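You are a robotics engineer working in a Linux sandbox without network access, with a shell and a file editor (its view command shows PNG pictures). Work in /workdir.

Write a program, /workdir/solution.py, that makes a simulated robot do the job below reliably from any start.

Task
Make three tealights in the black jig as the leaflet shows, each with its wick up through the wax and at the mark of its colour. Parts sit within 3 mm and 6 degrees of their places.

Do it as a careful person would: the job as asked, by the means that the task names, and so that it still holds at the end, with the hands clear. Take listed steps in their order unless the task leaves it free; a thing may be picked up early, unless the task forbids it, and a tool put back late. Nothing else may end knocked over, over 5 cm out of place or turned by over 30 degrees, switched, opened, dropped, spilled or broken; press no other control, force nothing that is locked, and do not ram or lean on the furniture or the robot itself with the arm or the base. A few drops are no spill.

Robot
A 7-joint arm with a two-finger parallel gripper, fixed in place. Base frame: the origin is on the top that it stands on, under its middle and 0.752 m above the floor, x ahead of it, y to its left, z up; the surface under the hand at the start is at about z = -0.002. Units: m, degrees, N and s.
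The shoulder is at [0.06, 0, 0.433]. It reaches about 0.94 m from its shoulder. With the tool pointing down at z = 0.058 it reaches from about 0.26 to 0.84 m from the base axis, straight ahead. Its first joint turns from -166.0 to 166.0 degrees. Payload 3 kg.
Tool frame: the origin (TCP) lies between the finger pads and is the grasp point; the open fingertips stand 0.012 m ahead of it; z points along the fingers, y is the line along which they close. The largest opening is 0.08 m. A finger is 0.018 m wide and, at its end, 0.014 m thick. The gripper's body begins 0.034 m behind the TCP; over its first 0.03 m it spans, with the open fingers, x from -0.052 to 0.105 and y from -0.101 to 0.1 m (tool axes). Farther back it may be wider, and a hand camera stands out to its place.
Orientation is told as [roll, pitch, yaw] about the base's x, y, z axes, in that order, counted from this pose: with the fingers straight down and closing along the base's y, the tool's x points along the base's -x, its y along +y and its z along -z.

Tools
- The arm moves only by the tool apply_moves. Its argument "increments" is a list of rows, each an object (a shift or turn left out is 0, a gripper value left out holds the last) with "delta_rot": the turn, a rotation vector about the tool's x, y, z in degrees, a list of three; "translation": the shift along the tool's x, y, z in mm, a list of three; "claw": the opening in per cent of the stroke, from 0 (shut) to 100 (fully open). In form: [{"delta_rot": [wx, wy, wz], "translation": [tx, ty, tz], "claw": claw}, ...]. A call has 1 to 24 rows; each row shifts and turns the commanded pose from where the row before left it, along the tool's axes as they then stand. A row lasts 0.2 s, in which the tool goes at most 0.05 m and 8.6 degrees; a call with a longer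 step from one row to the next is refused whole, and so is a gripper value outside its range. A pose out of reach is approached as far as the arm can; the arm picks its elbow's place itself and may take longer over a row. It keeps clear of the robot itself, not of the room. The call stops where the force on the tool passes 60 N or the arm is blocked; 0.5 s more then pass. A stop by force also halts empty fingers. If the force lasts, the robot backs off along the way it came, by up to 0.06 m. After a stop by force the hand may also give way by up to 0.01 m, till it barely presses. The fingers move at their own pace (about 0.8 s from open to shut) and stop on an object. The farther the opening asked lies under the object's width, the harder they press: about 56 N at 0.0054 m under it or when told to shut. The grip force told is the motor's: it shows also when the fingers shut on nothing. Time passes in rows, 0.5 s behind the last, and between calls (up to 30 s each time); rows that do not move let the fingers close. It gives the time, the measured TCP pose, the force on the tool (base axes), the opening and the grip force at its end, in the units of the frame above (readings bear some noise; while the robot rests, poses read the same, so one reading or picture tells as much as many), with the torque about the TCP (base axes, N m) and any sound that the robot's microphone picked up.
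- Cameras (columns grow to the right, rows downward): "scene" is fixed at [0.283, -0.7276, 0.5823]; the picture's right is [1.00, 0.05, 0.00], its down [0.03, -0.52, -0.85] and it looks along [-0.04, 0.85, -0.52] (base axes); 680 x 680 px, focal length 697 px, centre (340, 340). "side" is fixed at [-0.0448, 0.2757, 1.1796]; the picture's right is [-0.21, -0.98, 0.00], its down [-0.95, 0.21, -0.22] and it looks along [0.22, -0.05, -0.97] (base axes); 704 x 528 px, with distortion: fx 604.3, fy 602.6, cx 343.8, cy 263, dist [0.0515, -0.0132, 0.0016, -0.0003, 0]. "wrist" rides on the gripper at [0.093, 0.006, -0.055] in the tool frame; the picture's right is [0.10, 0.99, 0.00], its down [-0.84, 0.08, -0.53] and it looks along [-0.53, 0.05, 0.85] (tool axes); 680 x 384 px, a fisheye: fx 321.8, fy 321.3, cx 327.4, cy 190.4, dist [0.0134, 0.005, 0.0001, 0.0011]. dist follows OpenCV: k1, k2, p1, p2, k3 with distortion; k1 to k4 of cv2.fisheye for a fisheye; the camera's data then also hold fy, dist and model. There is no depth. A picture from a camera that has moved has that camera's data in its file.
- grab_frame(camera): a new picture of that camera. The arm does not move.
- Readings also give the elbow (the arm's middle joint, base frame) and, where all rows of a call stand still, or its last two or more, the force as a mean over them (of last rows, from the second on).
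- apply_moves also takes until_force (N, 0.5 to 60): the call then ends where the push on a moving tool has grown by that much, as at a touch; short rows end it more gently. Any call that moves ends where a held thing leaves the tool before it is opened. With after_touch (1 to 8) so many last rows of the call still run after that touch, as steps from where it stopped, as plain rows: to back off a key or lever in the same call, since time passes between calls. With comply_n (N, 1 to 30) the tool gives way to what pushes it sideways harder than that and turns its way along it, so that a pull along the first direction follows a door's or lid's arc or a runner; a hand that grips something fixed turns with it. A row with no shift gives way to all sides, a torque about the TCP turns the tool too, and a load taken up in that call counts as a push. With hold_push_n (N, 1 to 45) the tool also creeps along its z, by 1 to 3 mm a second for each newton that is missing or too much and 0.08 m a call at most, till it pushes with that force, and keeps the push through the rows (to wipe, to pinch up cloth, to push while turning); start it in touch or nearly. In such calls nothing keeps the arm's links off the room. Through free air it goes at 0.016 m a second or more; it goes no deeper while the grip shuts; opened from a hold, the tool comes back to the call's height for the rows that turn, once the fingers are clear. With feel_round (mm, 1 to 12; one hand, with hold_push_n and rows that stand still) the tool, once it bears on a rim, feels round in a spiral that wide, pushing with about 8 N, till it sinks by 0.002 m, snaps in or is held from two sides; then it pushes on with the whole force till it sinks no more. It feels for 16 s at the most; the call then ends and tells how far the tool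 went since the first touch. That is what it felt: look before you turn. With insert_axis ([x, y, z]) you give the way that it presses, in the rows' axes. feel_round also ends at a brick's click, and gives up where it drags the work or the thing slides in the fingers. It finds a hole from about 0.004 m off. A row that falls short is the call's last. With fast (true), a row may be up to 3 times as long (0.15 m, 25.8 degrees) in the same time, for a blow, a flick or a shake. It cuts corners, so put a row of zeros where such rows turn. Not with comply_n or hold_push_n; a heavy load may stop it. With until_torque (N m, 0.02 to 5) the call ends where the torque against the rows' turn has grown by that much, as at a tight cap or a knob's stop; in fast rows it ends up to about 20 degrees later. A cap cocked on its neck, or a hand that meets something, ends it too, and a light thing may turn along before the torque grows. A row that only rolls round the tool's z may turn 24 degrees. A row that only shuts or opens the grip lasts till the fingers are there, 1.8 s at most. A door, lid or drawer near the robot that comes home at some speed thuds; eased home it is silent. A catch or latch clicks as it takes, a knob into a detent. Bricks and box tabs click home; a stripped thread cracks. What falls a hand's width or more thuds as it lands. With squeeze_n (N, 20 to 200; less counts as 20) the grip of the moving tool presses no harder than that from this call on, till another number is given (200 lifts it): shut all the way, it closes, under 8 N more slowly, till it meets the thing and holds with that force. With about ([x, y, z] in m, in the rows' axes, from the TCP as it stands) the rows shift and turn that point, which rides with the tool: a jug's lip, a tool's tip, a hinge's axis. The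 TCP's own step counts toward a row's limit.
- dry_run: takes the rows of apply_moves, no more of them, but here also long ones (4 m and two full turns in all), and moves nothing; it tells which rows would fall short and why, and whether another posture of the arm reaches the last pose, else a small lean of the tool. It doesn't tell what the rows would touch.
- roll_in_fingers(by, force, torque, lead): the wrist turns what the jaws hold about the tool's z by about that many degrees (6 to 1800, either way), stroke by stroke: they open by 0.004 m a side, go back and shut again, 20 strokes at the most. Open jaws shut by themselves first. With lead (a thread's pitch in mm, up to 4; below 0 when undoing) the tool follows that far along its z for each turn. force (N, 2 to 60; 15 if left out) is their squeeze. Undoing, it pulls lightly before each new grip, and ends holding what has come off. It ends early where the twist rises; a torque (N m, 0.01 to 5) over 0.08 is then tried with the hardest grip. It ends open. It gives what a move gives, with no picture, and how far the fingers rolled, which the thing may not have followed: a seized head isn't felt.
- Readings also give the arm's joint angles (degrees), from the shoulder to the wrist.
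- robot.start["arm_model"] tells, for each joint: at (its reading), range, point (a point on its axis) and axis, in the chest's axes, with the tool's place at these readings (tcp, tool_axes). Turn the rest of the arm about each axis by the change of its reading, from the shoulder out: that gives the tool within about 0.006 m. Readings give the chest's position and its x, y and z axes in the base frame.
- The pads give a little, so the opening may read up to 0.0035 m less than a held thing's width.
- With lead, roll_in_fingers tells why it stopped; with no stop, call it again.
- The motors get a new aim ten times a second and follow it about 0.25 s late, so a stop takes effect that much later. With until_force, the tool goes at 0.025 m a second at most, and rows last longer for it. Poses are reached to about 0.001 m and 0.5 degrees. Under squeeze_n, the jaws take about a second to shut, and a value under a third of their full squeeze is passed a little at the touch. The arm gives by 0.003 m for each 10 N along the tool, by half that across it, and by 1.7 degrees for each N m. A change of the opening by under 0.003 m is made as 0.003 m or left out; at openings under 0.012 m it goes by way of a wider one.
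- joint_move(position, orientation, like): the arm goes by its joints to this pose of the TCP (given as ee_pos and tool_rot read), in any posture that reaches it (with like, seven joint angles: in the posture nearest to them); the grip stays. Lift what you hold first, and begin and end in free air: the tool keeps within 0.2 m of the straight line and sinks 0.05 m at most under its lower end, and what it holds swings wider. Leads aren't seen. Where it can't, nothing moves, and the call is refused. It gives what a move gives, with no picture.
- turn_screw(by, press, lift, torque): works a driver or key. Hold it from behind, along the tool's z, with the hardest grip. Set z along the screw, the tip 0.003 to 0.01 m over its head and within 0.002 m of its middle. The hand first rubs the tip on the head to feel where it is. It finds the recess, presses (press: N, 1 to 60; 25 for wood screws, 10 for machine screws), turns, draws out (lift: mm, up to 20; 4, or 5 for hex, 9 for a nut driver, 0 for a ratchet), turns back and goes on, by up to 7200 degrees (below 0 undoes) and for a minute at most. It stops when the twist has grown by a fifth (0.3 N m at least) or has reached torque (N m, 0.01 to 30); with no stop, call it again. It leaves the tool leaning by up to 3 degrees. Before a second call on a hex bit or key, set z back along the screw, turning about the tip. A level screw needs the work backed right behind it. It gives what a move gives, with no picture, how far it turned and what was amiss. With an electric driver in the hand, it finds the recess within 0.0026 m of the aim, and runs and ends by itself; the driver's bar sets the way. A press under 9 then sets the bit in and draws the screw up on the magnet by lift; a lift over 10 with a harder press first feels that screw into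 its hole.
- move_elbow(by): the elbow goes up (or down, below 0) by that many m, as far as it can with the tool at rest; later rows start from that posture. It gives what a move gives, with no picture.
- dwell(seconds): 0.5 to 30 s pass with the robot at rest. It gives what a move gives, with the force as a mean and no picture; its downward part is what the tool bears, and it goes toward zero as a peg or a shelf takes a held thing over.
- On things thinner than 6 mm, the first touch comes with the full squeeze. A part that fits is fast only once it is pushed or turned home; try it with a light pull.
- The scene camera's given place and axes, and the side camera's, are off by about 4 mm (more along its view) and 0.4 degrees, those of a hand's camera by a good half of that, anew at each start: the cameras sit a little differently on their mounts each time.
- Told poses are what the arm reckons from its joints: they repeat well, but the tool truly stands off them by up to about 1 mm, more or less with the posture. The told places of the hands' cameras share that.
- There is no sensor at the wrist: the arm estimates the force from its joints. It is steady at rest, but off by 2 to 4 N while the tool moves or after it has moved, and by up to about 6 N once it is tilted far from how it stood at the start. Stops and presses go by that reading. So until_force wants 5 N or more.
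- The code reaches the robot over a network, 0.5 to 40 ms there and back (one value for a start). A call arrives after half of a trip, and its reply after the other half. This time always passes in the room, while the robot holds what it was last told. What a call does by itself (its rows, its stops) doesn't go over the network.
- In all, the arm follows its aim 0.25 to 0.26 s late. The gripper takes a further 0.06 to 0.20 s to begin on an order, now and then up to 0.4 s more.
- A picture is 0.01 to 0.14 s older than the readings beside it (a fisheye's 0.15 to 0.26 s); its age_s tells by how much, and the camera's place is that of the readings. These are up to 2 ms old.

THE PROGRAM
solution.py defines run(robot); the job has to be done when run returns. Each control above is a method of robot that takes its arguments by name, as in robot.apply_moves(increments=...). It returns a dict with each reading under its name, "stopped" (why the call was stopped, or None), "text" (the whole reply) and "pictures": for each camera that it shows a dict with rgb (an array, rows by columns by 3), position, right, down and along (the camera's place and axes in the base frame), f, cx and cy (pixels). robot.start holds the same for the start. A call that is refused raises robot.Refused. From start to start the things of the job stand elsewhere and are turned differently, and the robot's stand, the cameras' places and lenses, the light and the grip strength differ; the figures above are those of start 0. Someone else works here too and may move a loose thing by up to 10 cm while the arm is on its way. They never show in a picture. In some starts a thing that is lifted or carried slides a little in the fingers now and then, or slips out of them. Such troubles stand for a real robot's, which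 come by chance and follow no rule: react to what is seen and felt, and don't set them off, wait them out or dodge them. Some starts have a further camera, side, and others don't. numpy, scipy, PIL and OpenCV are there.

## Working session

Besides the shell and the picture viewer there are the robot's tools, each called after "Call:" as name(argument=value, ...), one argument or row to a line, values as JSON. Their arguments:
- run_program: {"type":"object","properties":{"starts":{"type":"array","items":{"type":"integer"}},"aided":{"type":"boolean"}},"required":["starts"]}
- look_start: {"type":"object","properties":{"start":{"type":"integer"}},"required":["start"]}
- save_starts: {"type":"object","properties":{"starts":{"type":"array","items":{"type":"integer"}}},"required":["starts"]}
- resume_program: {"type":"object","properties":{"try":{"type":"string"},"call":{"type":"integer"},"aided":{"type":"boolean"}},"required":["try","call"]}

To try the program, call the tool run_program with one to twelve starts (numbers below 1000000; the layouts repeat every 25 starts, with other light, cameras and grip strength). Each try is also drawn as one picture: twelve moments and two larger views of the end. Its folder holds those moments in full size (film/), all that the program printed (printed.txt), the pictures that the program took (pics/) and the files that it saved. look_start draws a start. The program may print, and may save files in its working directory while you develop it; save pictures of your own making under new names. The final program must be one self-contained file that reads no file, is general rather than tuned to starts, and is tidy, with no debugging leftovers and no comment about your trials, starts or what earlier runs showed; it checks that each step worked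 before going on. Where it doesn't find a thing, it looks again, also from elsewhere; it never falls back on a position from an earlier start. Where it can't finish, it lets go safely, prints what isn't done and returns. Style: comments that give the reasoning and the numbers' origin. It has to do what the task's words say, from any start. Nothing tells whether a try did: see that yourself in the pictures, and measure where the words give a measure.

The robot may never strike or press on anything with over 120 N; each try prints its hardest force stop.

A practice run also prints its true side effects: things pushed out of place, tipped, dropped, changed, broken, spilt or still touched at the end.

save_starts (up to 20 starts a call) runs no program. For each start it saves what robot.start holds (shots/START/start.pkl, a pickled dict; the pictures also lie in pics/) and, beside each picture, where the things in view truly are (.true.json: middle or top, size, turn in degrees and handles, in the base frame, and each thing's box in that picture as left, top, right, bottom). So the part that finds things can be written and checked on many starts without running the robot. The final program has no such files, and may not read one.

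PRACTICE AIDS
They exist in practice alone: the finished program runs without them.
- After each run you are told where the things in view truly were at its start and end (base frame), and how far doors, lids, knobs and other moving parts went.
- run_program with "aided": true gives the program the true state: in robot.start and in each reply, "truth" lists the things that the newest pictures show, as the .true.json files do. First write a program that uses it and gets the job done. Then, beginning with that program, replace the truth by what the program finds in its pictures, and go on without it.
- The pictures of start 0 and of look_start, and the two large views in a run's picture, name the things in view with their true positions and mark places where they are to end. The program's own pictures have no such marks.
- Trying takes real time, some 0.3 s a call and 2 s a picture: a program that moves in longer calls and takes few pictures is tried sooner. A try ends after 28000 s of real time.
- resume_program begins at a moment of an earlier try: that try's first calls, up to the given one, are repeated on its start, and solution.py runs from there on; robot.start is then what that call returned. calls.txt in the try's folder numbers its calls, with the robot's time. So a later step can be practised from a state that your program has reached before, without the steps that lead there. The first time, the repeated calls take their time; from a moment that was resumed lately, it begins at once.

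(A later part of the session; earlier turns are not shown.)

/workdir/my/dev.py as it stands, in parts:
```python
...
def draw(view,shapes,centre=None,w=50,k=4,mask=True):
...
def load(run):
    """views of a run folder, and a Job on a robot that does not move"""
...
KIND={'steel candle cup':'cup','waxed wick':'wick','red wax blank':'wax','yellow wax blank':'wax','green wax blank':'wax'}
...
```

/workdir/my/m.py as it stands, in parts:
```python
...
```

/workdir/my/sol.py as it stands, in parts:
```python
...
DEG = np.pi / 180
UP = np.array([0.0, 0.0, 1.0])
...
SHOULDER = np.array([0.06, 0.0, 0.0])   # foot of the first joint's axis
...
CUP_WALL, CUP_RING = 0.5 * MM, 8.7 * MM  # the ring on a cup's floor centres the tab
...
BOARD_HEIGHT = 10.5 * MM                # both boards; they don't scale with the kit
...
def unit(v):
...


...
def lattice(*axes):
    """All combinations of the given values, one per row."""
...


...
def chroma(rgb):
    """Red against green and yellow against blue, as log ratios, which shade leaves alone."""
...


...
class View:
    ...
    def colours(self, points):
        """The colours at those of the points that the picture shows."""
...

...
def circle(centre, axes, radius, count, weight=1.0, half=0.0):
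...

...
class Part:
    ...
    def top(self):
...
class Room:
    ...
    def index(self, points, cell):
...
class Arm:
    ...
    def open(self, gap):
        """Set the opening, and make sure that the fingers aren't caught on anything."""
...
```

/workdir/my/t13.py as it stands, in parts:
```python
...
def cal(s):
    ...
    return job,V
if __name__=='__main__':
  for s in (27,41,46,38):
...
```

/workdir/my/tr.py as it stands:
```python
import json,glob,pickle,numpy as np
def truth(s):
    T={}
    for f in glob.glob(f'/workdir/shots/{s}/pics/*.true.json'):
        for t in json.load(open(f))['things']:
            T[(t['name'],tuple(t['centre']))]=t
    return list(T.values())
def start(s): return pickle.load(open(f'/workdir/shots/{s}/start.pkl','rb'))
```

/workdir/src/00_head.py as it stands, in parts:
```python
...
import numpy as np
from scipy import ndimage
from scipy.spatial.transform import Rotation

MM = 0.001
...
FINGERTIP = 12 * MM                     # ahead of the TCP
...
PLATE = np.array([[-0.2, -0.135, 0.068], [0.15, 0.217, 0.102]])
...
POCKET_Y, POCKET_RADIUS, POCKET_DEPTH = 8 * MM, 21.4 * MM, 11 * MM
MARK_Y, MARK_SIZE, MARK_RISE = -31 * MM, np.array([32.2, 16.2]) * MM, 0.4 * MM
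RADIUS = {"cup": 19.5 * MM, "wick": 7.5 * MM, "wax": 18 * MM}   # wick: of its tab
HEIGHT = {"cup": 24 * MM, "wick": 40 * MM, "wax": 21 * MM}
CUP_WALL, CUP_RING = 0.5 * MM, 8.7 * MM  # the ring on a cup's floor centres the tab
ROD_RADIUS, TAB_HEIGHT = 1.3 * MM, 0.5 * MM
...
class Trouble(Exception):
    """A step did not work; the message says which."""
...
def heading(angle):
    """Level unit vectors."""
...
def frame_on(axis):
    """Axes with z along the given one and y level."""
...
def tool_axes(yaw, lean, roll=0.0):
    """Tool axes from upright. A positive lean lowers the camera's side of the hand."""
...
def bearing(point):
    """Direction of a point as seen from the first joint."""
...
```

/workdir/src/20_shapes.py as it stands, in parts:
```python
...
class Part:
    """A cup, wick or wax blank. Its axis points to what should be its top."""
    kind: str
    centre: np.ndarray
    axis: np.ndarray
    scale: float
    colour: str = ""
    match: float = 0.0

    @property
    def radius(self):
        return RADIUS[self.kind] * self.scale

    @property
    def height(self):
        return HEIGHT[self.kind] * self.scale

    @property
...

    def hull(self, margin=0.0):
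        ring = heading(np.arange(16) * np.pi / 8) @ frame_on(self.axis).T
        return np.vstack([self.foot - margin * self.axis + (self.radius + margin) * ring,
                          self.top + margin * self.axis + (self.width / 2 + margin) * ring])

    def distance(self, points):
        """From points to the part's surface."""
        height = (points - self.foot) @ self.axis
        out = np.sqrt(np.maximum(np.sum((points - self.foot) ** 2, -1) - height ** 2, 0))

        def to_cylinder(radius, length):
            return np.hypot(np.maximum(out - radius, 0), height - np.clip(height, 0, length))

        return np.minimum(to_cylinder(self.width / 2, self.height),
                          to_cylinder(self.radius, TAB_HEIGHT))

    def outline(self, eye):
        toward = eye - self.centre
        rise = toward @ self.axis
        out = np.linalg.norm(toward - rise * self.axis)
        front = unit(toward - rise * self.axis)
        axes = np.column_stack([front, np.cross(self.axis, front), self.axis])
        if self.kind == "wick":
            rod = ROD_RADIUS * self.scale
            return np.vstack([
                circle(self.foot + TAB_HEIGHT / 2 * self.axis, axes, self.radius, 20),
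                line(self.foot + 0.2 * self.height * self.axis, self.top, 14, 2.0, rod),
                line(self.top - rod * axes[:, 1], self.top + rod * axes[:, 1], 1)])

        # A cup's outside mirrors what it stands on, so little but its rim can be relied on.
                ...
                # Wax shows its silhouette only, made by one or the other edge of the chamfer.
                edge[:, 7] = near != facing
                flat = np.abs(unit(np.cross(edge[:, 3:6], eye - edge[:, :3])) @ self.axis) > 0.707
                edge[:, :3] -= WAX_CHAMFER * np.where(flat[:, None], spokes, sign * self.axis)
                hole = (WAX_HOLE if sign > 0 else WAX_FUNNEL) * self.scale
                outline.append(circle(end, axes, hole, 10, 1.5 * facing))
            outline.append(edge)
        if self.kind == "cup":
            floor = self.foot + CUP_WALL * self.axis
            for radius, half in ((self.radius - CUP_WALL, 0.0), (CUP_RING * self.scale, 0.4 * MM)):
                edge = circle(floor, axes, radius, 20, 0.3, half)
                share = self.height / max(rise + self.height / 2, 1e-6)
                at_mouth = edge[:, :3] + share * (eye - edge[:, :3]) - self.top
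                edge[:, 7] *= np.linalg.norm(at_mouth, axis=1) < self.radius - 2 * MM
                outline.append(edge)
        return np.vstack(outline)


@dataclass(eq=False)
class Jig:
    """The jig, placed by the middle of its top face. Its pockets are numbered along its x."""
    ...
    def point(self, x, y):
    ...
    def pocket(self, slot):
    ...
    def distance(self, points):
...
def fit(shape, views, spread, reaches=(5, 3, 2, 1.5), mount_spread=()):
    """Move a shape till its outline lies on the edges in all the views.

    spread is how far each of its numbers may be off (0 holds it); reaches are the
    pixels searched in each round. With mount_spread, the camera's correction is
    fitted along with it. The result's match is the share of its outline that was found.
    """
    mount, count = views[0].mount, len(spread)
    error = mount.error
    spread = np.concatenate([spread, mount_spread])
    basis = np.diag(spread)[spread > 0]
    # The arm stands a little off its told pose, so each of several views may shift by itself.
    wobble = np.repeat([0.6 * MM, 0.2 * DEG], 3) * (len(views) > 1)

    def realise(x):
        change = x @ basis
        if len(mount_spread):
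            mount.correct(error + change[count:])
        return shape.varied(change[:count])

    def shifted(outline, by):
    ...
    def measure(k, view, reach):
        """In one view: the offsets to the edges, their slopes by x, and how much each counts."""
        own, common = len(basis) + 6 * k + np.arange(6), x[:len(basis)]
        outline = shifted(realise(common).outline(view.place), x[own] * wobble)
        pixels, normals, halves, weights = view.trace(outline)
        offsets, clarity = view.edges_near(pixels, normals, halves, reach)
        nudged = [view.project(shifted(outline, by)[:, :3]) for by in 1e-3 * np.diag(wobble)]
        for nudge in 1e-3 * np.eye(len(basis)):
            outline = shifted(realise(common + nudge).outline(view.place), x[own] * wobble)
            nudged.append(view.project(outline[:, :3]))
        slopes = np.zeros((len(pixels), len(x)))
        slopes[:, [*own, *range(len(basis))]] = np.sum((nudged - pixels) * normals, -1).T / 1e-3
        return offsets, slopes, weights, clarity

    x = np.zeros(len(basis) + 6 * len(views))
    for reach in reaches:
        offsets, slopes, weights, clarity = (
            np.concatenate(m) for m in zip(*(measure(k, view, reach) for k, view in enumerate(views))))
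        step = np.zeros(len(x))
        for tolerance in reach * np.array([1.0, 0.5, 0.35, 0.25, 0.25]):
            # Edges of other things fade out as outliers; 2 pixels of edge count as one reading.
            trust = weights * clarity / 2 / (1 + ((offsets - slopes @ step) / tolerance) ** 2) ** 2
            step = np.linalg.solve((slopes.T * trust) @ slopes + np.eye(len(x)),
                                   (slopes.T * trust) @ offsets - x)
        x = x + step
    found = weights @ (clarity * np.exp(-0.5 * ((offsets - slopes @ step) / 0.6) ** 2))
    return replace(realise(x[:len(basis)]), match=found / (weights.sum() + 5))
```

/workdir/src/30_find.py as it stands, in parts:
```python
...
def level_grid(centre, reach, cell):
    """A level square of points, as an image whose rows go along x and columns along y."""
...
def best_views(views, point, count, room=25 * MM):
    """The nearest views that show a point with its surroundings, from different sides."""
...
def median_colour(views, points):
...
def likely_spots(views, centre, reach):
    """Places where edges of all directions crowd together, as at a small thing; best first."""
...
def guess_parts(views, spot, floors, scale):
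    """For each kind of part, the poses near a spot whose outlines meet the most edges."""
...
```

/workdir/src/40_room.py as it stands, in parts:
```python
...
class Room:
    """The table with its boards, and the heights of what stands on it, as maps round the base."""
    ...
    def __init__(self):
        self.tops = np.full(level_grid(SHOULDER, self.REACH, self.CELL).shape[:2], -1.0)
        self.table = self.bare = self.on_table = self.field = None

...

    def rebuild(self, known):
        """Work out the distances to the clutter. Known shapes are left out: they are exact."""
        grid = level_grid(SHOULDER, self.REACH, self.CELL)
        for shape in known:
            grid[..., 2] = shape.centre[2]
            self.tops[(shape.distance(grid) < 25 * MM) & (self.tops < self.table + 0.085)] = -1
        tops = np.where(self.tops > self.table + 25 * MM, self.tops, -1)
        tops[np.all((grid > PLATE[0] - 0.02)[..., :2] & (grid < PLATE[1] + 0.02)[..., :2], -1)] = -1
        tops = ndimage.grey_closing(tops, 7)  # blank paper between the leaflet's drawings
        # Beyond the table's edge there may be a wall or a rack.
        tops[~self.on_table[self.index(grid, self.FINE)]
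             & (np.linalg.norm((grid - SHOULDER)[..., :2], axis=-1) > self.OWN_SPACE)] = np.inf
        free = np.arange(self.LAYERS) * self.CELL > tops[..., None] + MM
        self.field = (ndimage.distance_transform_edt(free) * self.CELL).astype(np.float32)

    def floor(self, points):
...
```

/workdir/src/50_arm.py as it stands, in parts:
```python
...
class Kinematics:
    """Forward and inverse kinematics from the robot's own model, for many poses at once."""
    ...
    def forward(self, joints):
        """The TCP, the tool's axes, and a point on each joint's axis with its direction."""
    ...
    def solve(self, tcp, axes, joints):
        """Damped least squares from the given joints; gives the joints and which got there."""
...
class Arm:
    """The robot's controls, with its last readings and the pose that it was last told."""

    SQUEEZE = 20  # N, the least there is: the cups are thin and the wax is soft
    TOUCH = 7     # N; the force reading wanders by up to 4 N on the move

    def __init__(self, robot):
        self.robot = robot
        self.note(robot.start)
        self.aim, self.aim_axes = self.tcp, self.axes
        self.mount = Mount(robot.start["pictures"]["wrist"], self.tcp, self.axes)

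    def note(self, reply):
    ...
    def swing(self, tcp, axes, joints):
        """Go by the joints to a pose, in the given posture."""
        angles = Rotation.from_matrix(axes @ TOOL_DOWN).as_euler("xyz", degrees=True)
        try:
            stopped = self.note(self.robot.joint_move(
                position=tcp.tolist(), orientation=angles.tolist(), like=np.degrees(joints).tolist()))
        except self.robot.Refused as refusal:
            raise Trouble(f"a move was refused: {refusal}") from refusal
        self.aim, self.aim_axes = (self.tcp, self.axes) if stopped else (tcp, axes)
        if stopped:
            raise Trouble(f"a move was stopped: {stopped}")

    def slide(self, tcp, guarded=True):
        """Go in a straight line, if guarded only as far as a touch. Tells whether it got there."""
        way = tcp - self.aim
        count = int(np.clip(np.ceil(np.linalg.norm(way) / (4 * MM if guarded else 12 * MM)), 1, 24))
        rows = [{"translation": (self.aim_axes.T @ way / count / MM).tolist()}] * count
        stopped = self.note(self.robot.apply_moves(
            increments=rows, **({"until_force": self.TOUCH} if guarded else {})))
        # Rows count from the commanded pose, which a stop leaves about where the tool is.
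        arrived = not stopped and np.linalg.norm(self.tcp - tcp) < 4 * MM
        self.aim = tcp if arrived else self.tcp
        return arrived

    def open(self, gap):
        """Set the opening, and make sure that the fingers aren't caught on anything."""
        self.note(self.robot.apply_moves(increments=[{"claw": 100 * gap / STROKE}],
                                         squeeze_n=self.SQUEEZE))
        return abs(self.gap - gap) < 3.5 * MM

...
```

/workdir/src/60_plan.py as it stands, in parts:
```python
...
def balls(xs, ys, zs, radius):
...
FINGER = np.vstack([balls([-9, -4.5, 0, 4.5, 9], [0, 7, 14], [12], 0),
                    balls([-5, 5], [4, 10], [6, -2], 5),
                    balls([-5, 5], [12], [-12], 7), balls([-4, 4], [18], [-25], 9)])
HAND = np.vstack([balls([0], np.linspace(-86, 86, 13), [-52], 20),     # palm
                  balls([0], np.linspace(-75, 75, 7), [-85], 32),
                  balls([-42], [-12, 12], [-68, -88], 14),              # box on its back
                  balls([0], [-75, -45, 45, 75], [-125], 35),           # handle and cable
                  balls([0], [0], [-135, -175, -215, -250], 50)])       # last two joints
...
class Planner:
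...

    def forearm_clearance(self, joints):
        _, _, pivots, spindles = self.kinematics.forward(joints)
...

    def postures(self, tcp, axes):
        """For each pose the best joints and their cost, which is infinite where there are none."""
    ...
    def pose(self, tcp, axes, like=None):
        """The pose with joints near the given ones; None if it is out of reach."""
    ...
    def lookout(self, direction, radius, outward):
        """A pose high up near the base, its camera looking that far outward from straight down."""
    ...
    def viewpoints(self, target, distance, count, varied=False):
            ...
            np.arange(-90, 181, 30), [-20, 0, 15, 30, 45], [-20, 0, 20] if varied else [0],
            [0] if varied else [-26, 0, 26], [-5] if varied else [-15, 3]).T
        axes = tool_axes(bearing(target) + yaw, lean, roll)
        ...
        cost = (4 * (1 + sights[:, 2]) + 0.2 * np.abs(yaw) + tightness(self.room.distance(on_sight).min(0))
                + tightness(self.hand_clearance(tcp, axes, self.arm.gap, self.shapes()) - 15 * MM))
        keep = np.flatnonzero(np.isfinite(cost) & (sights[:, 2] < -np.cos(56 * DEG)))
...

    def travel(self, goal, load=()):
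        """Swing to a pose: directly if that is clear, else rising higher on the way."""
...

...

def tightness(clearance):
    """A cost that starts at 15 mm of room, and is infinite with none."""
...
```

```bash
cd /workdir; python3 - <<'E'
p='/workdir/src/20_shapes.py';t=open(p).read()
t=t.replace('''    found = weights @ (clarity * np.exp(-0.5 * ((offsets - slopes @ step) / 0.6) ** 2))
    return replace(realise(x[:len(basis)]), match=found / (weights.sum() + 5))
''','''    found = weights * clarity * np.exp(-0.5 * ((offsets - slopes @ step) / 0.6) ** 2)
    # A wick needs both its tab and its rod: any board's edge looks like a rod alone.
    match = min(found[group].sum() / (weights[group].sum() + 5) for group in (thin, ~thin)
                if weights[group].sum() >= 0.15 * weights.sum())
    # By chance, about a quarter of an outline finds some edge.
    return replace(realise(x[:len(basis)]), match=match, evidence=np.sum(found - weights / 4))
''').replace('return offsets, slopes, weights, clarity','return offsets, slopes, weights, clarity, halves > 0').replace('offsets, slopes, weights, clarity = (','offsets, slopes, weights, clarity, thin = (')
t=t.replace('''    match: float = 0.0
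''','''    match: float = 0.0
    evidence: float = 0.0
''')
open(p,'w').write(t)
E
cd my; cat > t14.py <<'E'
from t13 import *
import multiprocessing as mp
def work(s):
    job,V=cal(s); room=job.room; out=[]
    T=[t for t in job.info['start']['truth'] if t['name'] in KIND]
    spots=likely_spots(V,SHOULDER+(room.table+.02)*UP,.9)
    spots=spots[room.on_table[room.index(spots,room.FINE)]&(room.distance(spots+.06*UP)>0)&(job.jig.distance(spots)>.005)]
    A=[]
    for k,sp in enumerate(spots):
        seen=best_views(V,sp,3)
        if len(seen)<2: continue
        for g in guess_parts(seen,sp,[room.table,room.table+BOARD_HEIGHT],job.jig.scale):
            p=fit(g,seen,[.003]*3+[0 if g.tilt==0 else .2]*3,(4,2.5,1.5))
            pts=p.centre+lattice(*[[-.006,0,.006]]*3) if p.kind!='wick' else np.linspace(p.centre,p.top,9)[:-1]
            c=median_colour(seen,pts)
            A.append((p.__dict__,chroma(c)-job.tints[''],c.mean(),np.linalg.norm(seen[0].place-sp),p.hull()[:,2].min()-room.table))
    return A,T,{k:v-job.tints[''] for k,v in job.tints.items()}
if __name__=='__main__':
    cv2.setNumThreads(1)
    with mp.Pool(2) as P: pickle.dump(P.map(work,(27,41,46,38)),open('/tmp/A.pkl','wb'))
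E
OMP_NUM_THREADS=1 OPENBLAS_NUM_THREADS=1 python3 t14.py; cat > t15.py <<'E'
from dev import *
for A,T,tints in pickle.load(open('/tmp/A.pkl','rb')):
    print({k:v.round(2).tolist() for k,v in tints.items() if k}.__repr__()[:0],' '.join(f'{k} {v[0]:.2f},{v[1]:.2f}' for k,v in tints.items()))
    A=[(Part(**a[0]),*a[1:]) for a in A]
    A.sort(key=lambda a:-a[0].evidence*a[0].match*(1.5 if a[0].tilt==0 else 1)*a[3])
    keep=[]
    for a in A:
        if a[0].match>.3 and all(np.linalg.norm(a[0].centre-b[0].centre)>.028 for b in keep): keep.append(a)
    nf=0
    for p,c,b,d,z in sorted(keep,key=lambda a:-a[0].match):
        near=min(T,key=lambda t:np.linalg.norm(t['centre']-p.centre)); e=np.linalg.norm(near['centre']-p.centre)
        if e>.012:
            nf+=1
            if nf>4: continue
        print(f"  {near['name'][:9] if e<.012 else '-':9} {p.kind:4} t{p.tilt/DEG:.0f} m{p.match:.2f} ev{p.evidence*d:.0f} e{e*1e3:.0f} c{c[0]:.2f},{c[1]:.2f} b{b:.0f} d{d:.2f} z{z*1e3:.0f}")
E
python3 t15.py
```

```text
 red 0.78,0.39 yellow 0.14,0.87 green -0.38,0.20  0.00,0.00
  red wax b wax  t0 m0.89 ev81 e3 c1.11,0.55 b109 d0.28 z10
  waxed wic wick t1 m0.79 ev50 e3 c0.03,0.20 b140 d0.25 z11
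  steel can cup  t0 m0.79 ev70 e1 c0.13,0.42 b140 d0.35 z11
  yellow wa wax  t38 m0.77 ev68 e2 c0.20,1.32 b129 d0.25 z-0
  green wax wax  t25 m0.72 ev54 e0 c-0.42,0.30 b79 d0.23 z1
  waxed wic wick t0 m0.71 ev55 e5 c0.00,0.18 b160 d0.30 z10
  steel can cup  t179 m0.69 ev53 e2 c-0.02,0.06 b127 d0.23 z-0
  -         cup  t52 m0.54 ev16 e222 c0.22,0.97 b128 d0.34 z11
  -         cup  t141 m0.50 ev26 e160 c0.21,0.91 b137 d0.66 z9
  steel can cup  t179 m0.46 ev20 e2 c0.05,0.11 b75 d0.48 z10
  waxed wic wick t0 m0.45 ev34 e5 c-0.08,0.13 b155 d0.46 z10
  -         cup  t146 m0.42 ev18 e67 c-0.18,0.08 b132 d0.27 z-6
  -         wax  t64 m0.41 ev22 e216 c0.23,0.99 b53 d0.55 z10
 red 1.00,0.24 yellow 0.20,0.83 green -0.32,0.22  0.00,0.00
  red wax b wax  t0 m0.87 ev82 e1 c1.00,0.24 b88 d0.36 z11
  yellow wa wax  t0 m0.86 ev87 e3 c0.20,0.99 b137 d0.48 z12
  waxed wic wick t0 m0.83 ev42 e2 c0.03,0.08 b141 d0.33 z11
  green wax wax  t0 m0.78 ev75 e4 c-0.36,0.23 b94 d0.46 z8
  steel can cup  t178 m0.75 ev63 e3 c-0.01,0.01 b144 d0.35 z9
  steel can cup  t180 m0.73 ev58 e1 c0.00,0.03 b121 d0.22 z11
  waxed wic wick t0 m0.64 ev38 e3 c0.03,0.08 b126 d0.44 z13
  steel can cup  t0 m0.62 ev57 e2 c-0.02,0.00 b165 d0.41 z10
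  -         cup  t50 m0.50 ev28 e254 c-0.00,0.02 b191 d0.61 z1
  -         cup  t155 m0.49 ev24 e328 c-0.09,0.05 b73 d0.42 z12
  -         wax  t54 m0.47 ev31 e434 c-0.53,0.36 b38 d0.54 z-1
  -         cup  t51 m0.43 ev15 e403 c-0.05,-0.01 b71 d0.53 z-0
  waxed wic wick t10 m0.40 ev15 e6 c-0.09,0.07 b131 d0.36 z-1
 red 0.78,0.26 yellow 0.14,0.72 green -0.33,0.20  0.00,0.00
  green wax wax  t0 m0.88 ev96 e2 c-0.34,0.21 b85 d0.27 z10
  red wax b wax  t0 m0.83 ev88 e2 c0.81,0.27 b82 d0.20 z10
  yellow wa wax  t0 m0.82 ev76 e3 c0.15,0.92 b144 d0.43 z11
  waxed wic wick t0 m0.77 ev59 e2 c0.03,0.13 b128 d0.27 z11
  steel can cup  t179 m0.76 ev77 e1 c-0.01,0.01 b118 d0.20 z9
  waxed wic wick t0 m0.74 ev55 e2 c0.03,0.12 b159 d0.32 z11
  steel can cup  t179 m0.74 ev59 e1 c-0.06,0.04 b91 d0.28 z10
  steel can cup  t179 m0.66 ev52 e2 c0.01,0.06 b79 d0.46 z11
  waxed wic wick t98 m0.63 ev50 e2 c-0.03,0.09 b159 d0.36 z1
  -         cup  t63 m0.58 ev29 e288 c0.01,0.04 b178 d0.46 z-1
  -         cup  t67 m0.50 ev17 e165 c-0.11,0.06 b88 d0.44 z-0
  -         cup  t58 m0.49 ev18 e142 c-0.11,0.06 b80 d0.24 z0
  -         wax  t58 m0.46 ev24 e89 c-0.13,0.05 b88 d0.25 z-1
 red 0.91,0.58 yellow 0.15,0.93 green -0.27,0.12  0.00,0.00
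  green wax wax  t0 m0.91 ev92 e2 c-0.38,0.16 b101 d0.28 z9
  steel can cup  t180 m0.81 ev70 e3 c0.15,0.26 b122 d0.33 z11
  yellow wa wax  t0 m0.71 ev67 e9 c0.13,1.02 b165 d0.44 z3
  waxed wic wick t0 m0.65 ev40 e2 c-0.01,0.16 b154 d0.23 z1
  -         cup  t70 m0.58 ev29 e55 c0.12,0.38 b168 d0.44 z1
  red wax b wax  t177 m0.56 ev45 e4 c0.96,0.64 b88 d0.34 z11
  waxed wic wick t0 m0.55 ev48 e4 c0.02,0.15 b142 d0.37 z10
  steel can cup  t0 m0.55 ev36 e3 c0.00,0.02 b144 d0.41 z-2
  steel can cup  t179 m0.55 ev32 e12 c0.04,0.08 b79 d0.51 z3
  -         cup  t63 m0.54 ev31 e204 c0.02,0.07 b184 d0.46 z10
  -         cup  t56 m0.43 ev20 e36 c0.03,0.09 b75 d0.23 z0
  -         cup  t35 m0.41 ev13 e43 c0.05,0.10 b62 d0.51 z0
  waxed wic wick t0 m0.38 ev50 e5 c0.02,0.14 b156 d0.29 z10
```

```bash
cd /workdir/my; cat > t16.py <<'E'
from t13 import *
ims=[]
for s in (27,41,46,38):
    job,V=cal(s)
    T=[t for t in job.info['start']['truth'] if t['name']=='steel candle cup']
    L=[]
    for t in T:
        c=np.array(t['centre']); seen=best_views(V,c,3)
        p=fit(Part('cup',c,UP,job.jig.scale),seen,[.003]*3+[0]*3)
        for v in seen[:2]:
            d=np.linalg.norm(v.place-c); q=fit(p,[v],[.001]*3+[0]*3)
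            L.append((d,np.vstack([cv2.resize(draw(v,sh,c,int(10/d),4,False),(220,220)) for sh in([],[q])][:1])))
    L.sort(key=lambda a:a[0]); ims.append(np.hstack([a[1] for a in L[:6]]))
cv2.imwrite('a.png',np.vstack(ims))
E
python3 t16.py
```

```text
(no output)
```

View /workdir/my/a.png

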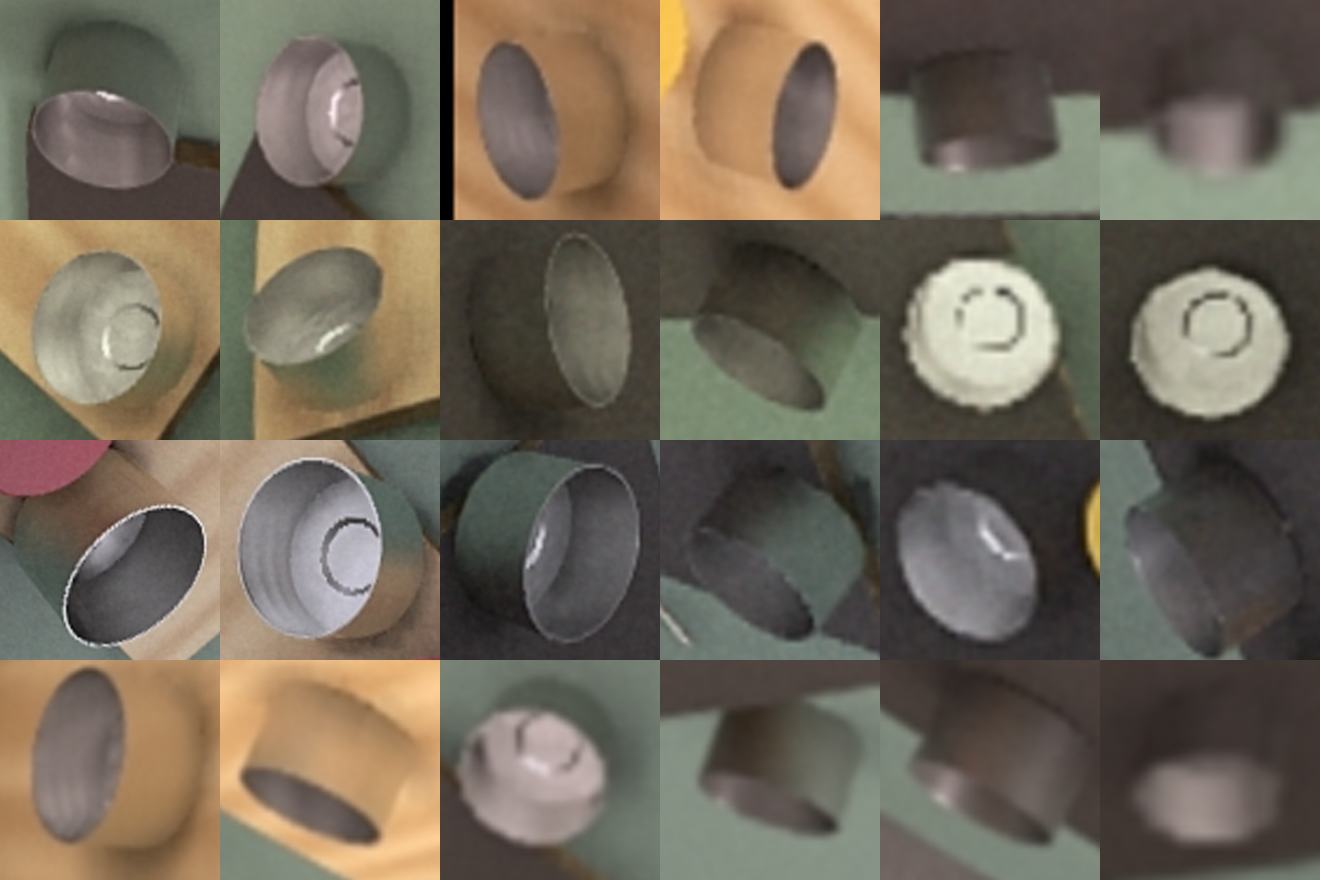

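```bash
cd /workdir/my; cat > t17.py <<'E'
from t13 import *
@dataclass(eq=False)
class Ring:
    centre:np.ndarray; r:float; half:float; top:np.ndarray; match:float=0; evidence:float=0
    def varied(s,x): return replace(s,centre=s.centre+x[0]*UP,r=s.r+x[1])
    def outline(s,eye):
        e=circle(s.centre,np.eye(3),s.r,30,1,s.half)
        m=e[:,:3]+(s.top[2]-s.centre[2])/(eye[2]-s.centre[2])*(eye-e[:,:3])-s.top
        e[:,7]*=np.linalg.norm(m,axis=1)<.017; return e
for s in (27,41,46,38):
    job,V=cal(s); sc=job.jig.scale
    for t in [t for t in job.info['start']['truth'] if t['name']=='steel candle cup']:
        c=np.array(t['centre']); seen=best_views(V,c,3)
        p=fit(Part('cup',c,UP,sc),seen,[.003]*3+[0]*3)
        for v in seen:
            a=np.degrees(np.arccos(unit(v.place-c)[2]))
            if a<38:
                q=fit(p,[v],[.001]*3+[0]*3)
                o=[fit(Ring(q.foot+.001*UP,CUP_RING*sc,h,q.top),[v],[.001,.001],(3,2,1.5)) for h in (.0004,0)]
                print(s,round(a),round(np.linalg.norm(v.place-c),2),[f'z{(r.centre-q.foot)[2]*1e3:.1f} r{r.r/sc*1e3:.1f} m{r.match:.2f}' for r in o])
E
python3 t17.py
```

```text
27 13 0.42 ['z1.0 r8.6 m0.62', 'z0.9 r9.2 m0.37']
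41 13 0.42 ['z1.0 r8.6 m0.57', 'z1.0 r7.9 m0.35']
41 13 0.42 ['z1.0 r8.4 m0.64', 'z1.1 r9.7 m0.61']
41 30 0.21 ['z1.4 r8.9 m0.50', 'z0.7 r8.4 m0.40']
41 15 0.42 ['z1.0 r8.5 m0.74', 'z1.1 r7.4 m0.65']
41 17 0.43 ['z1.1 r8.5 m0.38', 'z0.9 r9.5 m0.32']
46 21 0.37 ['z1.0 r8.7 m0.52', 'z0.9 r8.5 m0.40']
46 32 0.21 ['z1.7 r9.1 m0.72', 'z1.2 r8.4 m0.70']
38 29 0.41 ['z1.0 r8.9 m0.36', 'z1.0 r8.7 m0.26']
```

```bash
cd /workdir; python3 - <<'E'
p='/workdir/src/00_head.py';t=open(p).read()
t=t.replace('''CUP_WALL, CUP_RING = 0.5 * MM, 8.7 * MM ''','''CUP_WALL, CUP_RING = 0.5 * MM, 8.6 * MM ''').replace('from scipy import ndimage\n','from scipy import ndimage\nfrom scipy.linalg import block_diag\n')
t=t.replace('''RADIUS = {"cup"''','''KINDS = ("cup", "wick", "wax")          # in the leaflet's order
RADIUS = {"cup"''')
open(p,'w').write(t)

p='/workdir/src/20_shapes.py';t=open(p).read()
t=t.replace('''@dataclass(eq=False)
class Part:
    """A cup, wick or wax blank. Its axis points to what should be its top."""''','''def seen_through(outline, eye, axis, centre, radius):
    """The outline without what lies behind a round opening and doesn't show through it."""
    depth, sight = (centre - outline[:, :3]) @ axis, eye - outline[:, :3]
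    crossing = outline[:, :3] + sight * (depth / np.maximum(sight @ axis, 1e-6))[:, None]
    outline[:, 7] *= (depth < 0) | (np.linalg.norm(crossing - centre, axis=1) < radius)
    return outline


@dataclass(eq=False)
class Part:
    """A cup, wick or wax blank. Its axis points to what should be its top."""''')
t=t.replace('''    colour: str = ""
    match''','''    colour: str = ""
    mouth: tuple = ()  # centre and radius of the level opening that it sits in, if any
    match''')
t=t.replace('''    def hull(self, margin=0.0):''','''    def carried(self, axes, shift):
        """Turned by these axes about the origin, then shifted."""
        return replace(self, centre=axes @ self.centre + shift, axis=axes @ self.axis, mouth=())

    def hull(self, margin=0.0):''')
t=t.replace('''    def outline(self, eye):
        toward = eye - self.centre''','''    def outline(self, eye):
        outline = self.free_outline(eye)
        return seen_through(outline, eye, UP, *self.mouth) if self.mouth else outline

    def free_outline(self, eye):
        toward = eye - self.centre''')
a=t.index('''            floor = self.foot + CUP_WALL''');b=t.index('''        return np.vstack(outline)


@dataclass(eq=False)
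class Jig''')
t=t[:a]+'''            ring = circle(self.foot + 2 * CUP_WALL * self.axis, axes, CUP_RING * self.scale, 20, 1, 0.4 * MM)
            outline.append(seen_through(ring, eye, self.axis, self.top, self.radius - 2 * MM))
'''+t[b:]
t=t.replace('''    spread is how far each of its numbers may be off (0 holds it); reaches are the
    pixels searched in each round. With mount_spread, the camera's correction is
    fitted along with it. The result's match is the share of its outline that was found.
    """
    mount, count = views[0].mount, len(spread)
    error = mount.error
    spread = np.concatenate([spread, mount_spread])
    basis = np.diag(spread)[spread > 0]
''','''    spread is how far each of its numbers may be off (0 holds it), or a matrix of such
    changes; reaches are the pixels searched in each round. With mount_spread, the
    camera's correction is fitted along with it. The result's match is the share of its
    outline that was found, and its evidence the length found beyond chance.
    """
    mount, count = views[0].mount, np.shape(spread)[-1]
    error = mount.error
    basis = spread if np.ndim(spread) == 2 else np.diag([*spread, *mount_spread])
    basis = basis[basis.any(1)]
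''')
t=t.replace('''        return offsets, slopes, weights, clarity, halves > 0''','''        pixel_size = np.linalg.norm(outline[:, :3] - view.place, axis=1) / view.focal[0]
        return offsets, slopes, weights, clarity, halves > 0, pixel_size''').replace('offsets, slopes, weights, clarity, thin = (','offsets, slopes, weights, clarity, thin, pixel_size = (')
a=t.index('''    # A wick needs both''')
t=t[:a]+'''    # Lines and edges have to show both: a board's edge looks like a rod without its tab,
    # and a cup upside down like one without its ring.
    match = min(factor * found[group].sum() / (weights[group].sum() + 5)
                for group, factor in ((thin, 1.5), (~thin, 1.5), (slice(None), 1.0))
                if weights[group].sum() >= 0.15 * weights.sum())
    evidence = (found - weights / 4) @ pixel_size / len(views)  # a quarter finds an edge by chance
    return replace(realise(x[:len(basis)]), match=match, evidence=evidence)


'''
open(p,'w').write(t)

p='/workdir/src/40_room.py';t=open(p).read()
t=t.replace('''        self.tops = np.full(level_grid(SHOULDER, self.REACH, self.CELL).shape[:2], -1.0)''','''        self.tops = np.zeros(level_grid(SHOULDER, self.REACH, self.CELL).shape[:2])''')
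a=t.index('''        for shape in known:''');b=t.index('''        tops[np.all((grid > PLATE''')
t=t[:a]+'''        tops = np.where(self.tops > self.table + 35 * MM, self.tops, -1)  # less may be a board's edge
        for shape in known:
            grid[..., 2] = shape.centre[2]
            tops[(shape.distance(grid) < 25 * MM) & (tops < self.table + 75 * MM)] = -1
'''+t[b:]
t=t.replace('''        # Beyond the table's edge''','''        tall = np.where(tops > 0.18, tops + 0.03, -1)  # its top runs out of the pictures
        tops = np.maximum(tops, ndimage.grey_dilation(tall, 3))
        # Beyond the table's edge''')
t=t.replace('''    def rebuild(self, known):
        """Work out the distances to the clutter. Known shapes are left out: they are exact."""
        grid = level_grid(SHOULDER, self.REACH, self.CELL)
        tops = np.where(self.tops > self.table + 35 * MM, self.tops, -1)  # less may be a board's edge
        for shape in known:
            grid[..., 2] = shape.centre[2]
            tops[(shape.distance(grid) < 25 * MM) & (tops < self.table + 75 * MM)] = -1
''','''    def rebuild(self, known):
        """Work out the distances to the clutter. Known shapes are wiped: they are exact, and move."""
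        grid = level_grid(SHOULDER, self.REACH, self.CELL)
        for shape in known:
            grid[..., 2] = shape.centre[2]
            self.tops[(shape.distance(grid) < 25 * MM) & (self.tops < self.table + 75 * MM)] = 0
        tops = np.where(self.tops > self.table + 35 * MM, self.tops, -1)  # less may be a board's edge
''')
open(p,'w').write(t)
E
cat > src/45_scene.py <<'E'
class Scene:
    """All that is known of the work: the room, the jig, what is in it, and the loose parts."""

    # A part's belief is in metres of outline: over 0.03 for a real one seen from close by,
    # while folds and shadows seldom reach half of that.
    LIKELY, SURE = 0.006, 0.018

    def __init__(self):
        self.room, self.jig = Room(), None
        self.colours, self.tints = [], {}
        self.loose, self.seated = [], [[], [], []]

    def shapes(self):
        sure = [part for part in self.loose if self.belief(part) > self.SURE]
        return [self.jig, *sure, *sum(self.seated, [])]

    def seat(self, kind, slot, jig=None):
        """The part as it should end up, centred in the cup if that is there already."""
        jig = jig or self.jig
        foot = jig.pocket(slot) - POCKET_DEPTH * jig.scale * UP
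        mouth = jig.pocket(slot), 0.0
        if self.seated[slot]:
            foot[:2] += (self.seated[slot][0].top - self.jig.pocket(slot))[:2]
        if kind != "cup":
            mouth = foot + HEIGHT["cup"] * jig.scale * UP, RADIUS["cup"] * jig.scale - MM
            foot[2] += CUP_WALL + TAB_HEIGHT * (kind == "wax")
        return Part(kind, foot + HEIGHT[kind] * jig.scale / 2 * UP, UP, jig.scale,
                    self.colours[slot] * (kind == "wax"), mouth)

    def move_jig(self, jig):
        axes = jig.axes @ self.jig.axes.T
        shift = jig.centre - axes @ self.jig.centre
        self.jig, self.seated = jig, [[p.carried(axes, shift) for p in stack] for stack in self.seated]

    @staticmethod
    def belief(part):
        """Most parts stand upright, and hardly any upside down."""
        prior = 1.5 if part.tilt < 3 * DEG else 1.0 if part.tilt < 135 * DEG else 0.6
        return prior * part.match * part.evidence

    def colour_of(self, part, views):
        """The mark whose hue a drum has, or "" if it is closer to grey."""
        face = part.top if part.tilt < 45 * DEG else part.centre
        spots = face + 0.5 * part.radius * heading(np.arange(12) * np.pi / 6)
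        tint = (chroma(median_colour(views, spots)) - self.tints[""]) @ [1, 1j]
        for name in self.colours:
            ratio = tint / ((self.tints[name] - self.tints[""]) @ [1, 1j])
            if 0.65 < abs(ratio) < 2.5 and abs(np.angle(ratio)) < 25 * DEG:
                return name
        return ""

    def part_at(self, spot, views):
        """Every part that the views suggest near a spot, each fitted and of a fitting colour."""
        floors = [self.room.table, self.room.table + BOARD_HEIGHT]
        if self.jig.distance(spot) < 25 * MM:
            floors += [self.jig.centre[2], self.seat("cup", 0).top[2]]
        for guess in guess_parts(views, spot, floors, self.jig.scale):
            part = fit(guess, views, [3 * MM] * 3 + [0.2 * (guess.tilt > 0)] * 3, (5, 3, 2, 1.5))
            if part.kind != "wick":
                part.colour = self.colour_of(part, views)
            rests = floors[0] - 6 * MM < part.hull()[:, 2].min() < floors[-1] + 6 * MM
            if rests and bool(part.colour) == (part.kind == "wax") and self.belief(part) > self.LIKELY:
                yield part

    def update(self, views, centre, reach):
        """Find the loose parts round a point; they replace what was known there. Gives them."""
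        room, centre = self.room, np.array([*centre[:2], self.room.table + 20 * MM])
        found, seated = [], sum(self.seated, [])
        for spot in [centre, *likely_spots(views, centre, reach)]:
            explained = any(part.distance(spot) < 8 * MM for part in found
                            if self.belief(part) > 3 * self.SURE)
            if (not explained and room.on_table[room.index(spot, room.FINE)]
                    and room.distance(spot[None] + 60 * MM * UP)[0] > 0
                    and len(seen := best_views(views, spot, 3)) >= 2):
                found += self.part_at(spot, seen)
        kept = []
        for part in sorted(found, key=self.belief, reverse=True):
            if not any(overlap(part, other) for other in kept + seated):
                kept.append(part)
        self.loose = kept + [old for old in self.loose
                             if np.linalg.norm((old.centre - centre)[:2]) > 50 * MM
                             and not any(overlap(old, part) for part in kept)]
        room.rebuild(self.shapes())
        return kept


def overlap(a, b):
    """Whether two parts would take up the same space."""
    return min(a.distance(np.linspace(b.foot, b.top, 5)).min(),
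               b.distance(np.linspace(a.foot, a.top, 5)).min()) < (
                   4 * MM if "wick" in (a.kind, b.kind) and a.kind != b.kind else 11 * MM)


E
python3 - <<'E'
p='/workdir/src/50_arm.py';t=open(p).read()
a=t.index('    def slide(');b=t.index('    def open(')
t=t[:a]+'''    def slide(self, tcp, pace=4 * MM, guarded=True):
        """Go in a straight line, if guarded only as far as a touch. Tells whether it got there.

        The joints' friction leaves the tool up to a millimetre off its aim, and alike
        from one short move to the next, so the aim is led by what it is off now.
        """
        way = tcp - self.tcp
        count = int(np.clip(np.ceil(np.linalg.norm(way) / pace), 1, 24))
        rows = [{"translation": (self.axes.T @ way / count / MM).tolist()}] * count
        stopped = self.note(self.robot.apply_moves(
            increments=rows, **({"until_force": self.TOUCH} if guarded else {})))
        return not stopped and np.linalg.norm(self.tcp - tcp) < 4 * MM

    def rise(self, height):
        return self.slide(self.tcp + height * UP, 8 * MM, guarded=False)

'''+t[b:]
t=t.replace('''        self.aim, self.aim_axes = self.tcp, self.axes
''','').replace('''        self.aim, self.aim_axes = (self.tcp, self.axes) if stopped else (tcp, axes)
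''','').replace('''with its last readings and the pose that it was last told."""''','''with its last readings."""''')
open(p,'w').write(t)

p='/workdir/src/60_plan.py';t=open(p).read()
a=t.index('@dataclass\nclass Pose');b=t.index('    def forearm_clearance')
t=t[:a]+'''PINCH = np.array([0, 0, 5 * MM])  # the point between the pads that a part's axis runs through
# How far under a standing part's top the fingers reach. A cup ends up 13 mm proud of the jig
# and a wick 16 mm proud of the cup; wax has to drop by as much as the fingers cover of it.
GRIP_DEPTH = {"cup": 9.5 * MM, "wick": 12 * MM, "wax": 8.5 * MM}
SPARE = 12 * MM  # of opening, beyond a part's width
HOVER = 45 * MM  # over a grip: lifts a part's foot above the wicks that stand round it


@dataclass
class Pose:
    tcp: np.ndarray
    axes: np.ndarray
    joints: np.ndarray
    cost: float = 0.0


def finger_reach(axes, up):
    """How far the fingers' lowest corner lies under the pinch point."""
    return np.abs(up @ axes) @ [9 * MM, 0, FINGERTIP - PINCH[2]]


class Planner:
    """Knows the scene and the part in the fingers, and moves the arm among the things."""

    def __init__(self, arm, scene):
        self.arm, self.scene, self.room = arm, scene, scene.room
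        self.kinematics = Kinematics(arm.robot.start)
        body = arm.mount.offset - 13 * MM * arm.mount.axes[:, 2]
        self.hand = np.vstack([HAND, [*body, 22 * MM], balls([45, 65], [0], [-82], 15)])
        self.held = None  # in the tool's axes

    def clearance(self, centres, radii, shapes):
        """The least room round each set of balls. Exact shapes and the floor need less of it."""
        gaps = [self.room.distance(centres) - radii]
        gaps += [2 * (shape.distance(centres) - radii - 0.5 * MM) for shape in shapes]
        gaps.append(3 * (centres[..., 2] - radii - self.room.floor(centres) - 0.5 * MM))
        return np.min(gaps, (0, 2))

    def hand_clearance(self, tcp, axes, gap, ignore=None, load=None):
        finger = FINGER + [0, gap / 2, 0, 0]
        hand = np.vstack([self.hand, finger, finger * [1, -1, 1, 1]])
        if load:
            hand = np.vstack([hand, np.pad(np.vstack([load.hull(), load.foot]), ((0, 0), (0, 1)))])
        centres = tcp[:, None] + hand[:, :3] @ axes.transpose(0, 2, 1)
        return self.clearance(centres, hand[:, 3], [s for s in self.scene.shapes() if s is not ignore])

'''+t[b:]
t=t.replace('''tightness(self.hand_clearance(tcp, axes, self.arm.gap, self.shapes()) - 15 * MM))''','''tightness(self.hand_clearance(tcp, axes, self.arm.gap, load=self.held) - 20 * MM))''')
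t=t.replace('''            [0] if varied else [-26, 0, 26], [-5] if varied else [-15, 3]).T''','''            [-15, 15] if varied else [-26, 0, 26], [-5] if varied else [-15, 0]).T''')
a=t.index('    def travel(');b=t.index('def tightness')
t=t[:a]+'''    def best_descent(self, tcp, axes, height, gap, cost, ignore=None):
        """Of some poses, the one best reached from that height above it: gives the upper pose."""
        for share, weight in ((0, 1), (0.2, 0), (0.5, 0.5), (1, 0.5)):
            keep = np.isfinite(cost)
            tcp, axes, cost = tcp[keep], axes[keep], cost[keep]
            tight = tightness(self.hand_clearance(tcp + share * height * UP, axes, gap, ignore))
            cost = cost + (weight + 0.1) * tight
        keep = np.argsort(cost)[:min(np.isfinite(cost).sum(), 150)]
        if len(keep):
            tcp, axes = tcp[keep], axes[keep]
            low, strain = self.postures(tcp, axes)
            high, reached = self.kinematics.solve(tcp + height * UP, axes, low)
            cost = np.where(reached, cost[keep] + strain + self.kinematics.strain(high) / 2, np.inf)
            i = np.argmin(cost + 0.1 * np.abs(high - self.arm.joints).max(1))
            if np.isfinite(cost[i]):
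                return Pose(tcp[i] + height * UP, axes[i], high[i], cost[i])
        return None

    def release_height(self, held, seat):
        """How far over its seat a part is let go. Wax has to drop: its fingers stop at the cup's rim."""
        if held.kind != "wax":
            return 0.0
        covered = (held.top - PINCH) @ held.axis + finger_reach(np.eye(3), held.axis)
        return seat.mouth[0][2] + 1.5 * MM + covered - seat.top[2]

    def insertion(self, held, seat):
        """The pose from which a held part can go straight down to its seat, or None."""
        jig, yaw = self.scene.jig, np.arange(24) * 15 * DEG
        axes = tool_axes(yaw, np.arctan2(held.axis[0], -held.axis[2]))
        release = self.release_height(held, seat)
        tcp = seat.centre + release * UP - axes @ held.centre
        # The camera should be on the side of the marks, or the fingers hide the jig from it.
        blind = np.linalg.norm((tcp + axes @ self.arm.mount.offset - jig.point(0, -0.05))[:, :2], axis=1)
        height = (HEIGHT["wick"] * jig.scale + 14 * MM) - release  # over any wick in the jig
        return self.best_descent(tcp, axes, height, held.width + SPARE, 100 * blind ** 2)

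    def setting_down(self, held, spots):
        """The pose over one of the spots to stand a held part there, as upright as it goes, or None."""
        which, yaw, lean = lattice(range(len(spots)), np.arange(0, 360, 30), np.arange(-55, 46, 5)).T
        axes = tool_axes(yaw * DEG, lean * DEG)
        hull = held.hull() @ axes.transpose(0, 2, 1)
        lowest = axes @ held.foot * [1, 1, 0] + hull[..., 2].min(1)[:, None] * UP
        tilt = np.arccos(np.clip((axes @ held.axis)[:, 2], -1, 1))
        # A wick rights itself from 12 degrees. A drum that can't be stood up is laid on its side.
        cost = np.where(tilt < (12 if held.kind == "wick" else 110) * DEG, 8 * tilt, np.inf)
        cost[tilt > tilt.min() + 25 * DEG] = np.inf
        return self.best_descent(spots[which.astype(int)] - lowest, axes, HOVER, held.width + SPARE, cost)

    def grip(self, part, seat, spots):
        """The pose over a part from which to take it: for its seat if any will do, else for a spot."""
        standing = part.tilt < 50 * DEG
        leans = DEG * (np.arange(-45, 41, 7.5) if standing else np.arange(-175, 181, 5))
        yaw, lean = lattice(np.arange(24) * 15 * DEG, leans).T
        axes = frame_on(part.axis) @ tool_axes(yaw, lean)  # the fingers close square to its axis
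        if standing:
            pinch = part.top + np.outer(finger_reach(axes, part.axis) - GRIP_DEPTH[part.kind], part.axis)
        else:
            lowest = self.room.floor_under(part) + MM + finger_reach(axes, UP)
            pinch = part.centre + np.outer(np.maximum(lowest - part.centre[2], 0), UP)
        tcp = pinch - axes @ PINCH
        usable = (axes[:, 2, 2] < -np.cos(60 * DEG)) & (np.abs(axes[:, 2, 1]) < np.sin(16 * DEG))

        # A camera that is raised a little sees best where things are sideways.
        options = []
        for value in leans:
            these = usable & (lean == value)
            cost = np.abs(value + 15 * DEG) + 3 * np.abs(axes[these, 2, 1])
            if these.any() and (pose := self.best_descent(
                    tcp[these], axes[these], HOVER, part.width + SPARE, cost, part)):
                options.append((pose, in_fingers(part, pose.tcp - HOVER * UP, pose.axes)))
        for onward in ([lambda held: self.insertion(held, seat)] * standing
                       + [lambda held: self.setting_down(held, spots)]):
            rated = [(pose.cost + after.cost, pose) for pose, held in options if (after := onward(held))]
            if rated:
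                return min(rated, key=lambda entry: entry[0])[1]
        raise Trouble(f"there is no room to grip the {part.kind}")

    def travel(self, goal):
        """Swing to a pose: directly if that is clear, else rising higher on the way."""
        arm = self.arm
        start = Pose(arm.tcp, arm.axes, arm.joints)

        def raised(pose, height):
            inward = unit((SHOULDER - pose.tcp) * [1, 1, 0])
            spare = np.linalg.norm((pose.tcp - SHOULDER)[:2]) - 0.4  # 0.4 m is mid reach
            return self.pose(pose.tcp + height * (UP + 2 * spare * inward), pose.axes, pose.joints)

        def routes():
            yield []
            for height in (0.04, 0.1, 0.2):
                first, second = raised(start, height), raised(goal, height)
                yield from ([first], [second], [first, second])
            hubs = [self.lookout(bearing(pose.tcp), 0.28, 30 * DEG) for pose in (start, goal)]
            for height in (0.04, 0.1, 0.2):
                yield [pose for pose in (raised(start, height), *hubs, raised(goal, height)) if pose]

        def between(a, b, step):
            return np.linspace(a.joints, b.joints, 2 + int(np.abs((b.joints - a.joints) / step).max()))

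        best, best_share = None, 0.3
        for route in filter(all, routes()):
            legs = list(zip([start, *route], [*route, goal]))
            joints = np.vstack([between(*leg, 1.5 * DEG) for leg in legs])
            tcp, axes = self.kinematics.forward(joints)[:2]
            room = np.minimum(self.hand_clearance(tcp, axes, arm.gap, load=self.held),
                              self.forearm_clearance(joints))
            # 25 mm are wanted, but near the two ends no more than there is.
            ends = [room[i] - 3 * MM + 0.2 * np.linalg.norm(tcp - tcp[i], axis=1) for i in (0, -1)]
            share = 1 + np.min((room - np.minimum(25 * MM, np.min(ends, 0)))
                               / np.clip(np.min(ends, 0), 5 * MM, 25 * MM))
            if share > best_share:
                best, best_share = legs, share
            if share >= 1:
                break
        if not best:
            raise Trouble("there is no clear path")
        for a, b in best:
            # Short swings keep the arm on the line through joint space that was checked.
            for joints in between(a, b, np.radians([50, 40, 40, 50, 60, 60, 110]))[1:-1]:
                tcp, axes = self.kinematics.forward(joints[None])[:2]
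                arm.swing(tcp[0], axes[0], joints)
            arm.swing(b.tcp, b.axes, b.joints)


def in_fingers(part, tcp, axes):
    """A part in the tool's axes, once the fingers have pushed it to their middle."""
    held = part.carried(axes.T, -axes.T @ tcp)
    return replace(held, centre=held.centre * [1, 0, 1], axis=unit(held.axis * [1, 0, 1]))


'''+t[b:]
open(p,'w').write(t)
p='/workdir/src/40_room.py';t=open(p).read()
t=t.replace('''    def distance(self, points):''','''    def floor_under(self, part):
        return self.table + BOARD_HEIGHT * (part.hull()[:, 2].min() > self.table + BOARD_HEIGHT / 2)

    def distance(self, points):''')
open(p,'w').write(t)
E
```

```text
(no output)
```

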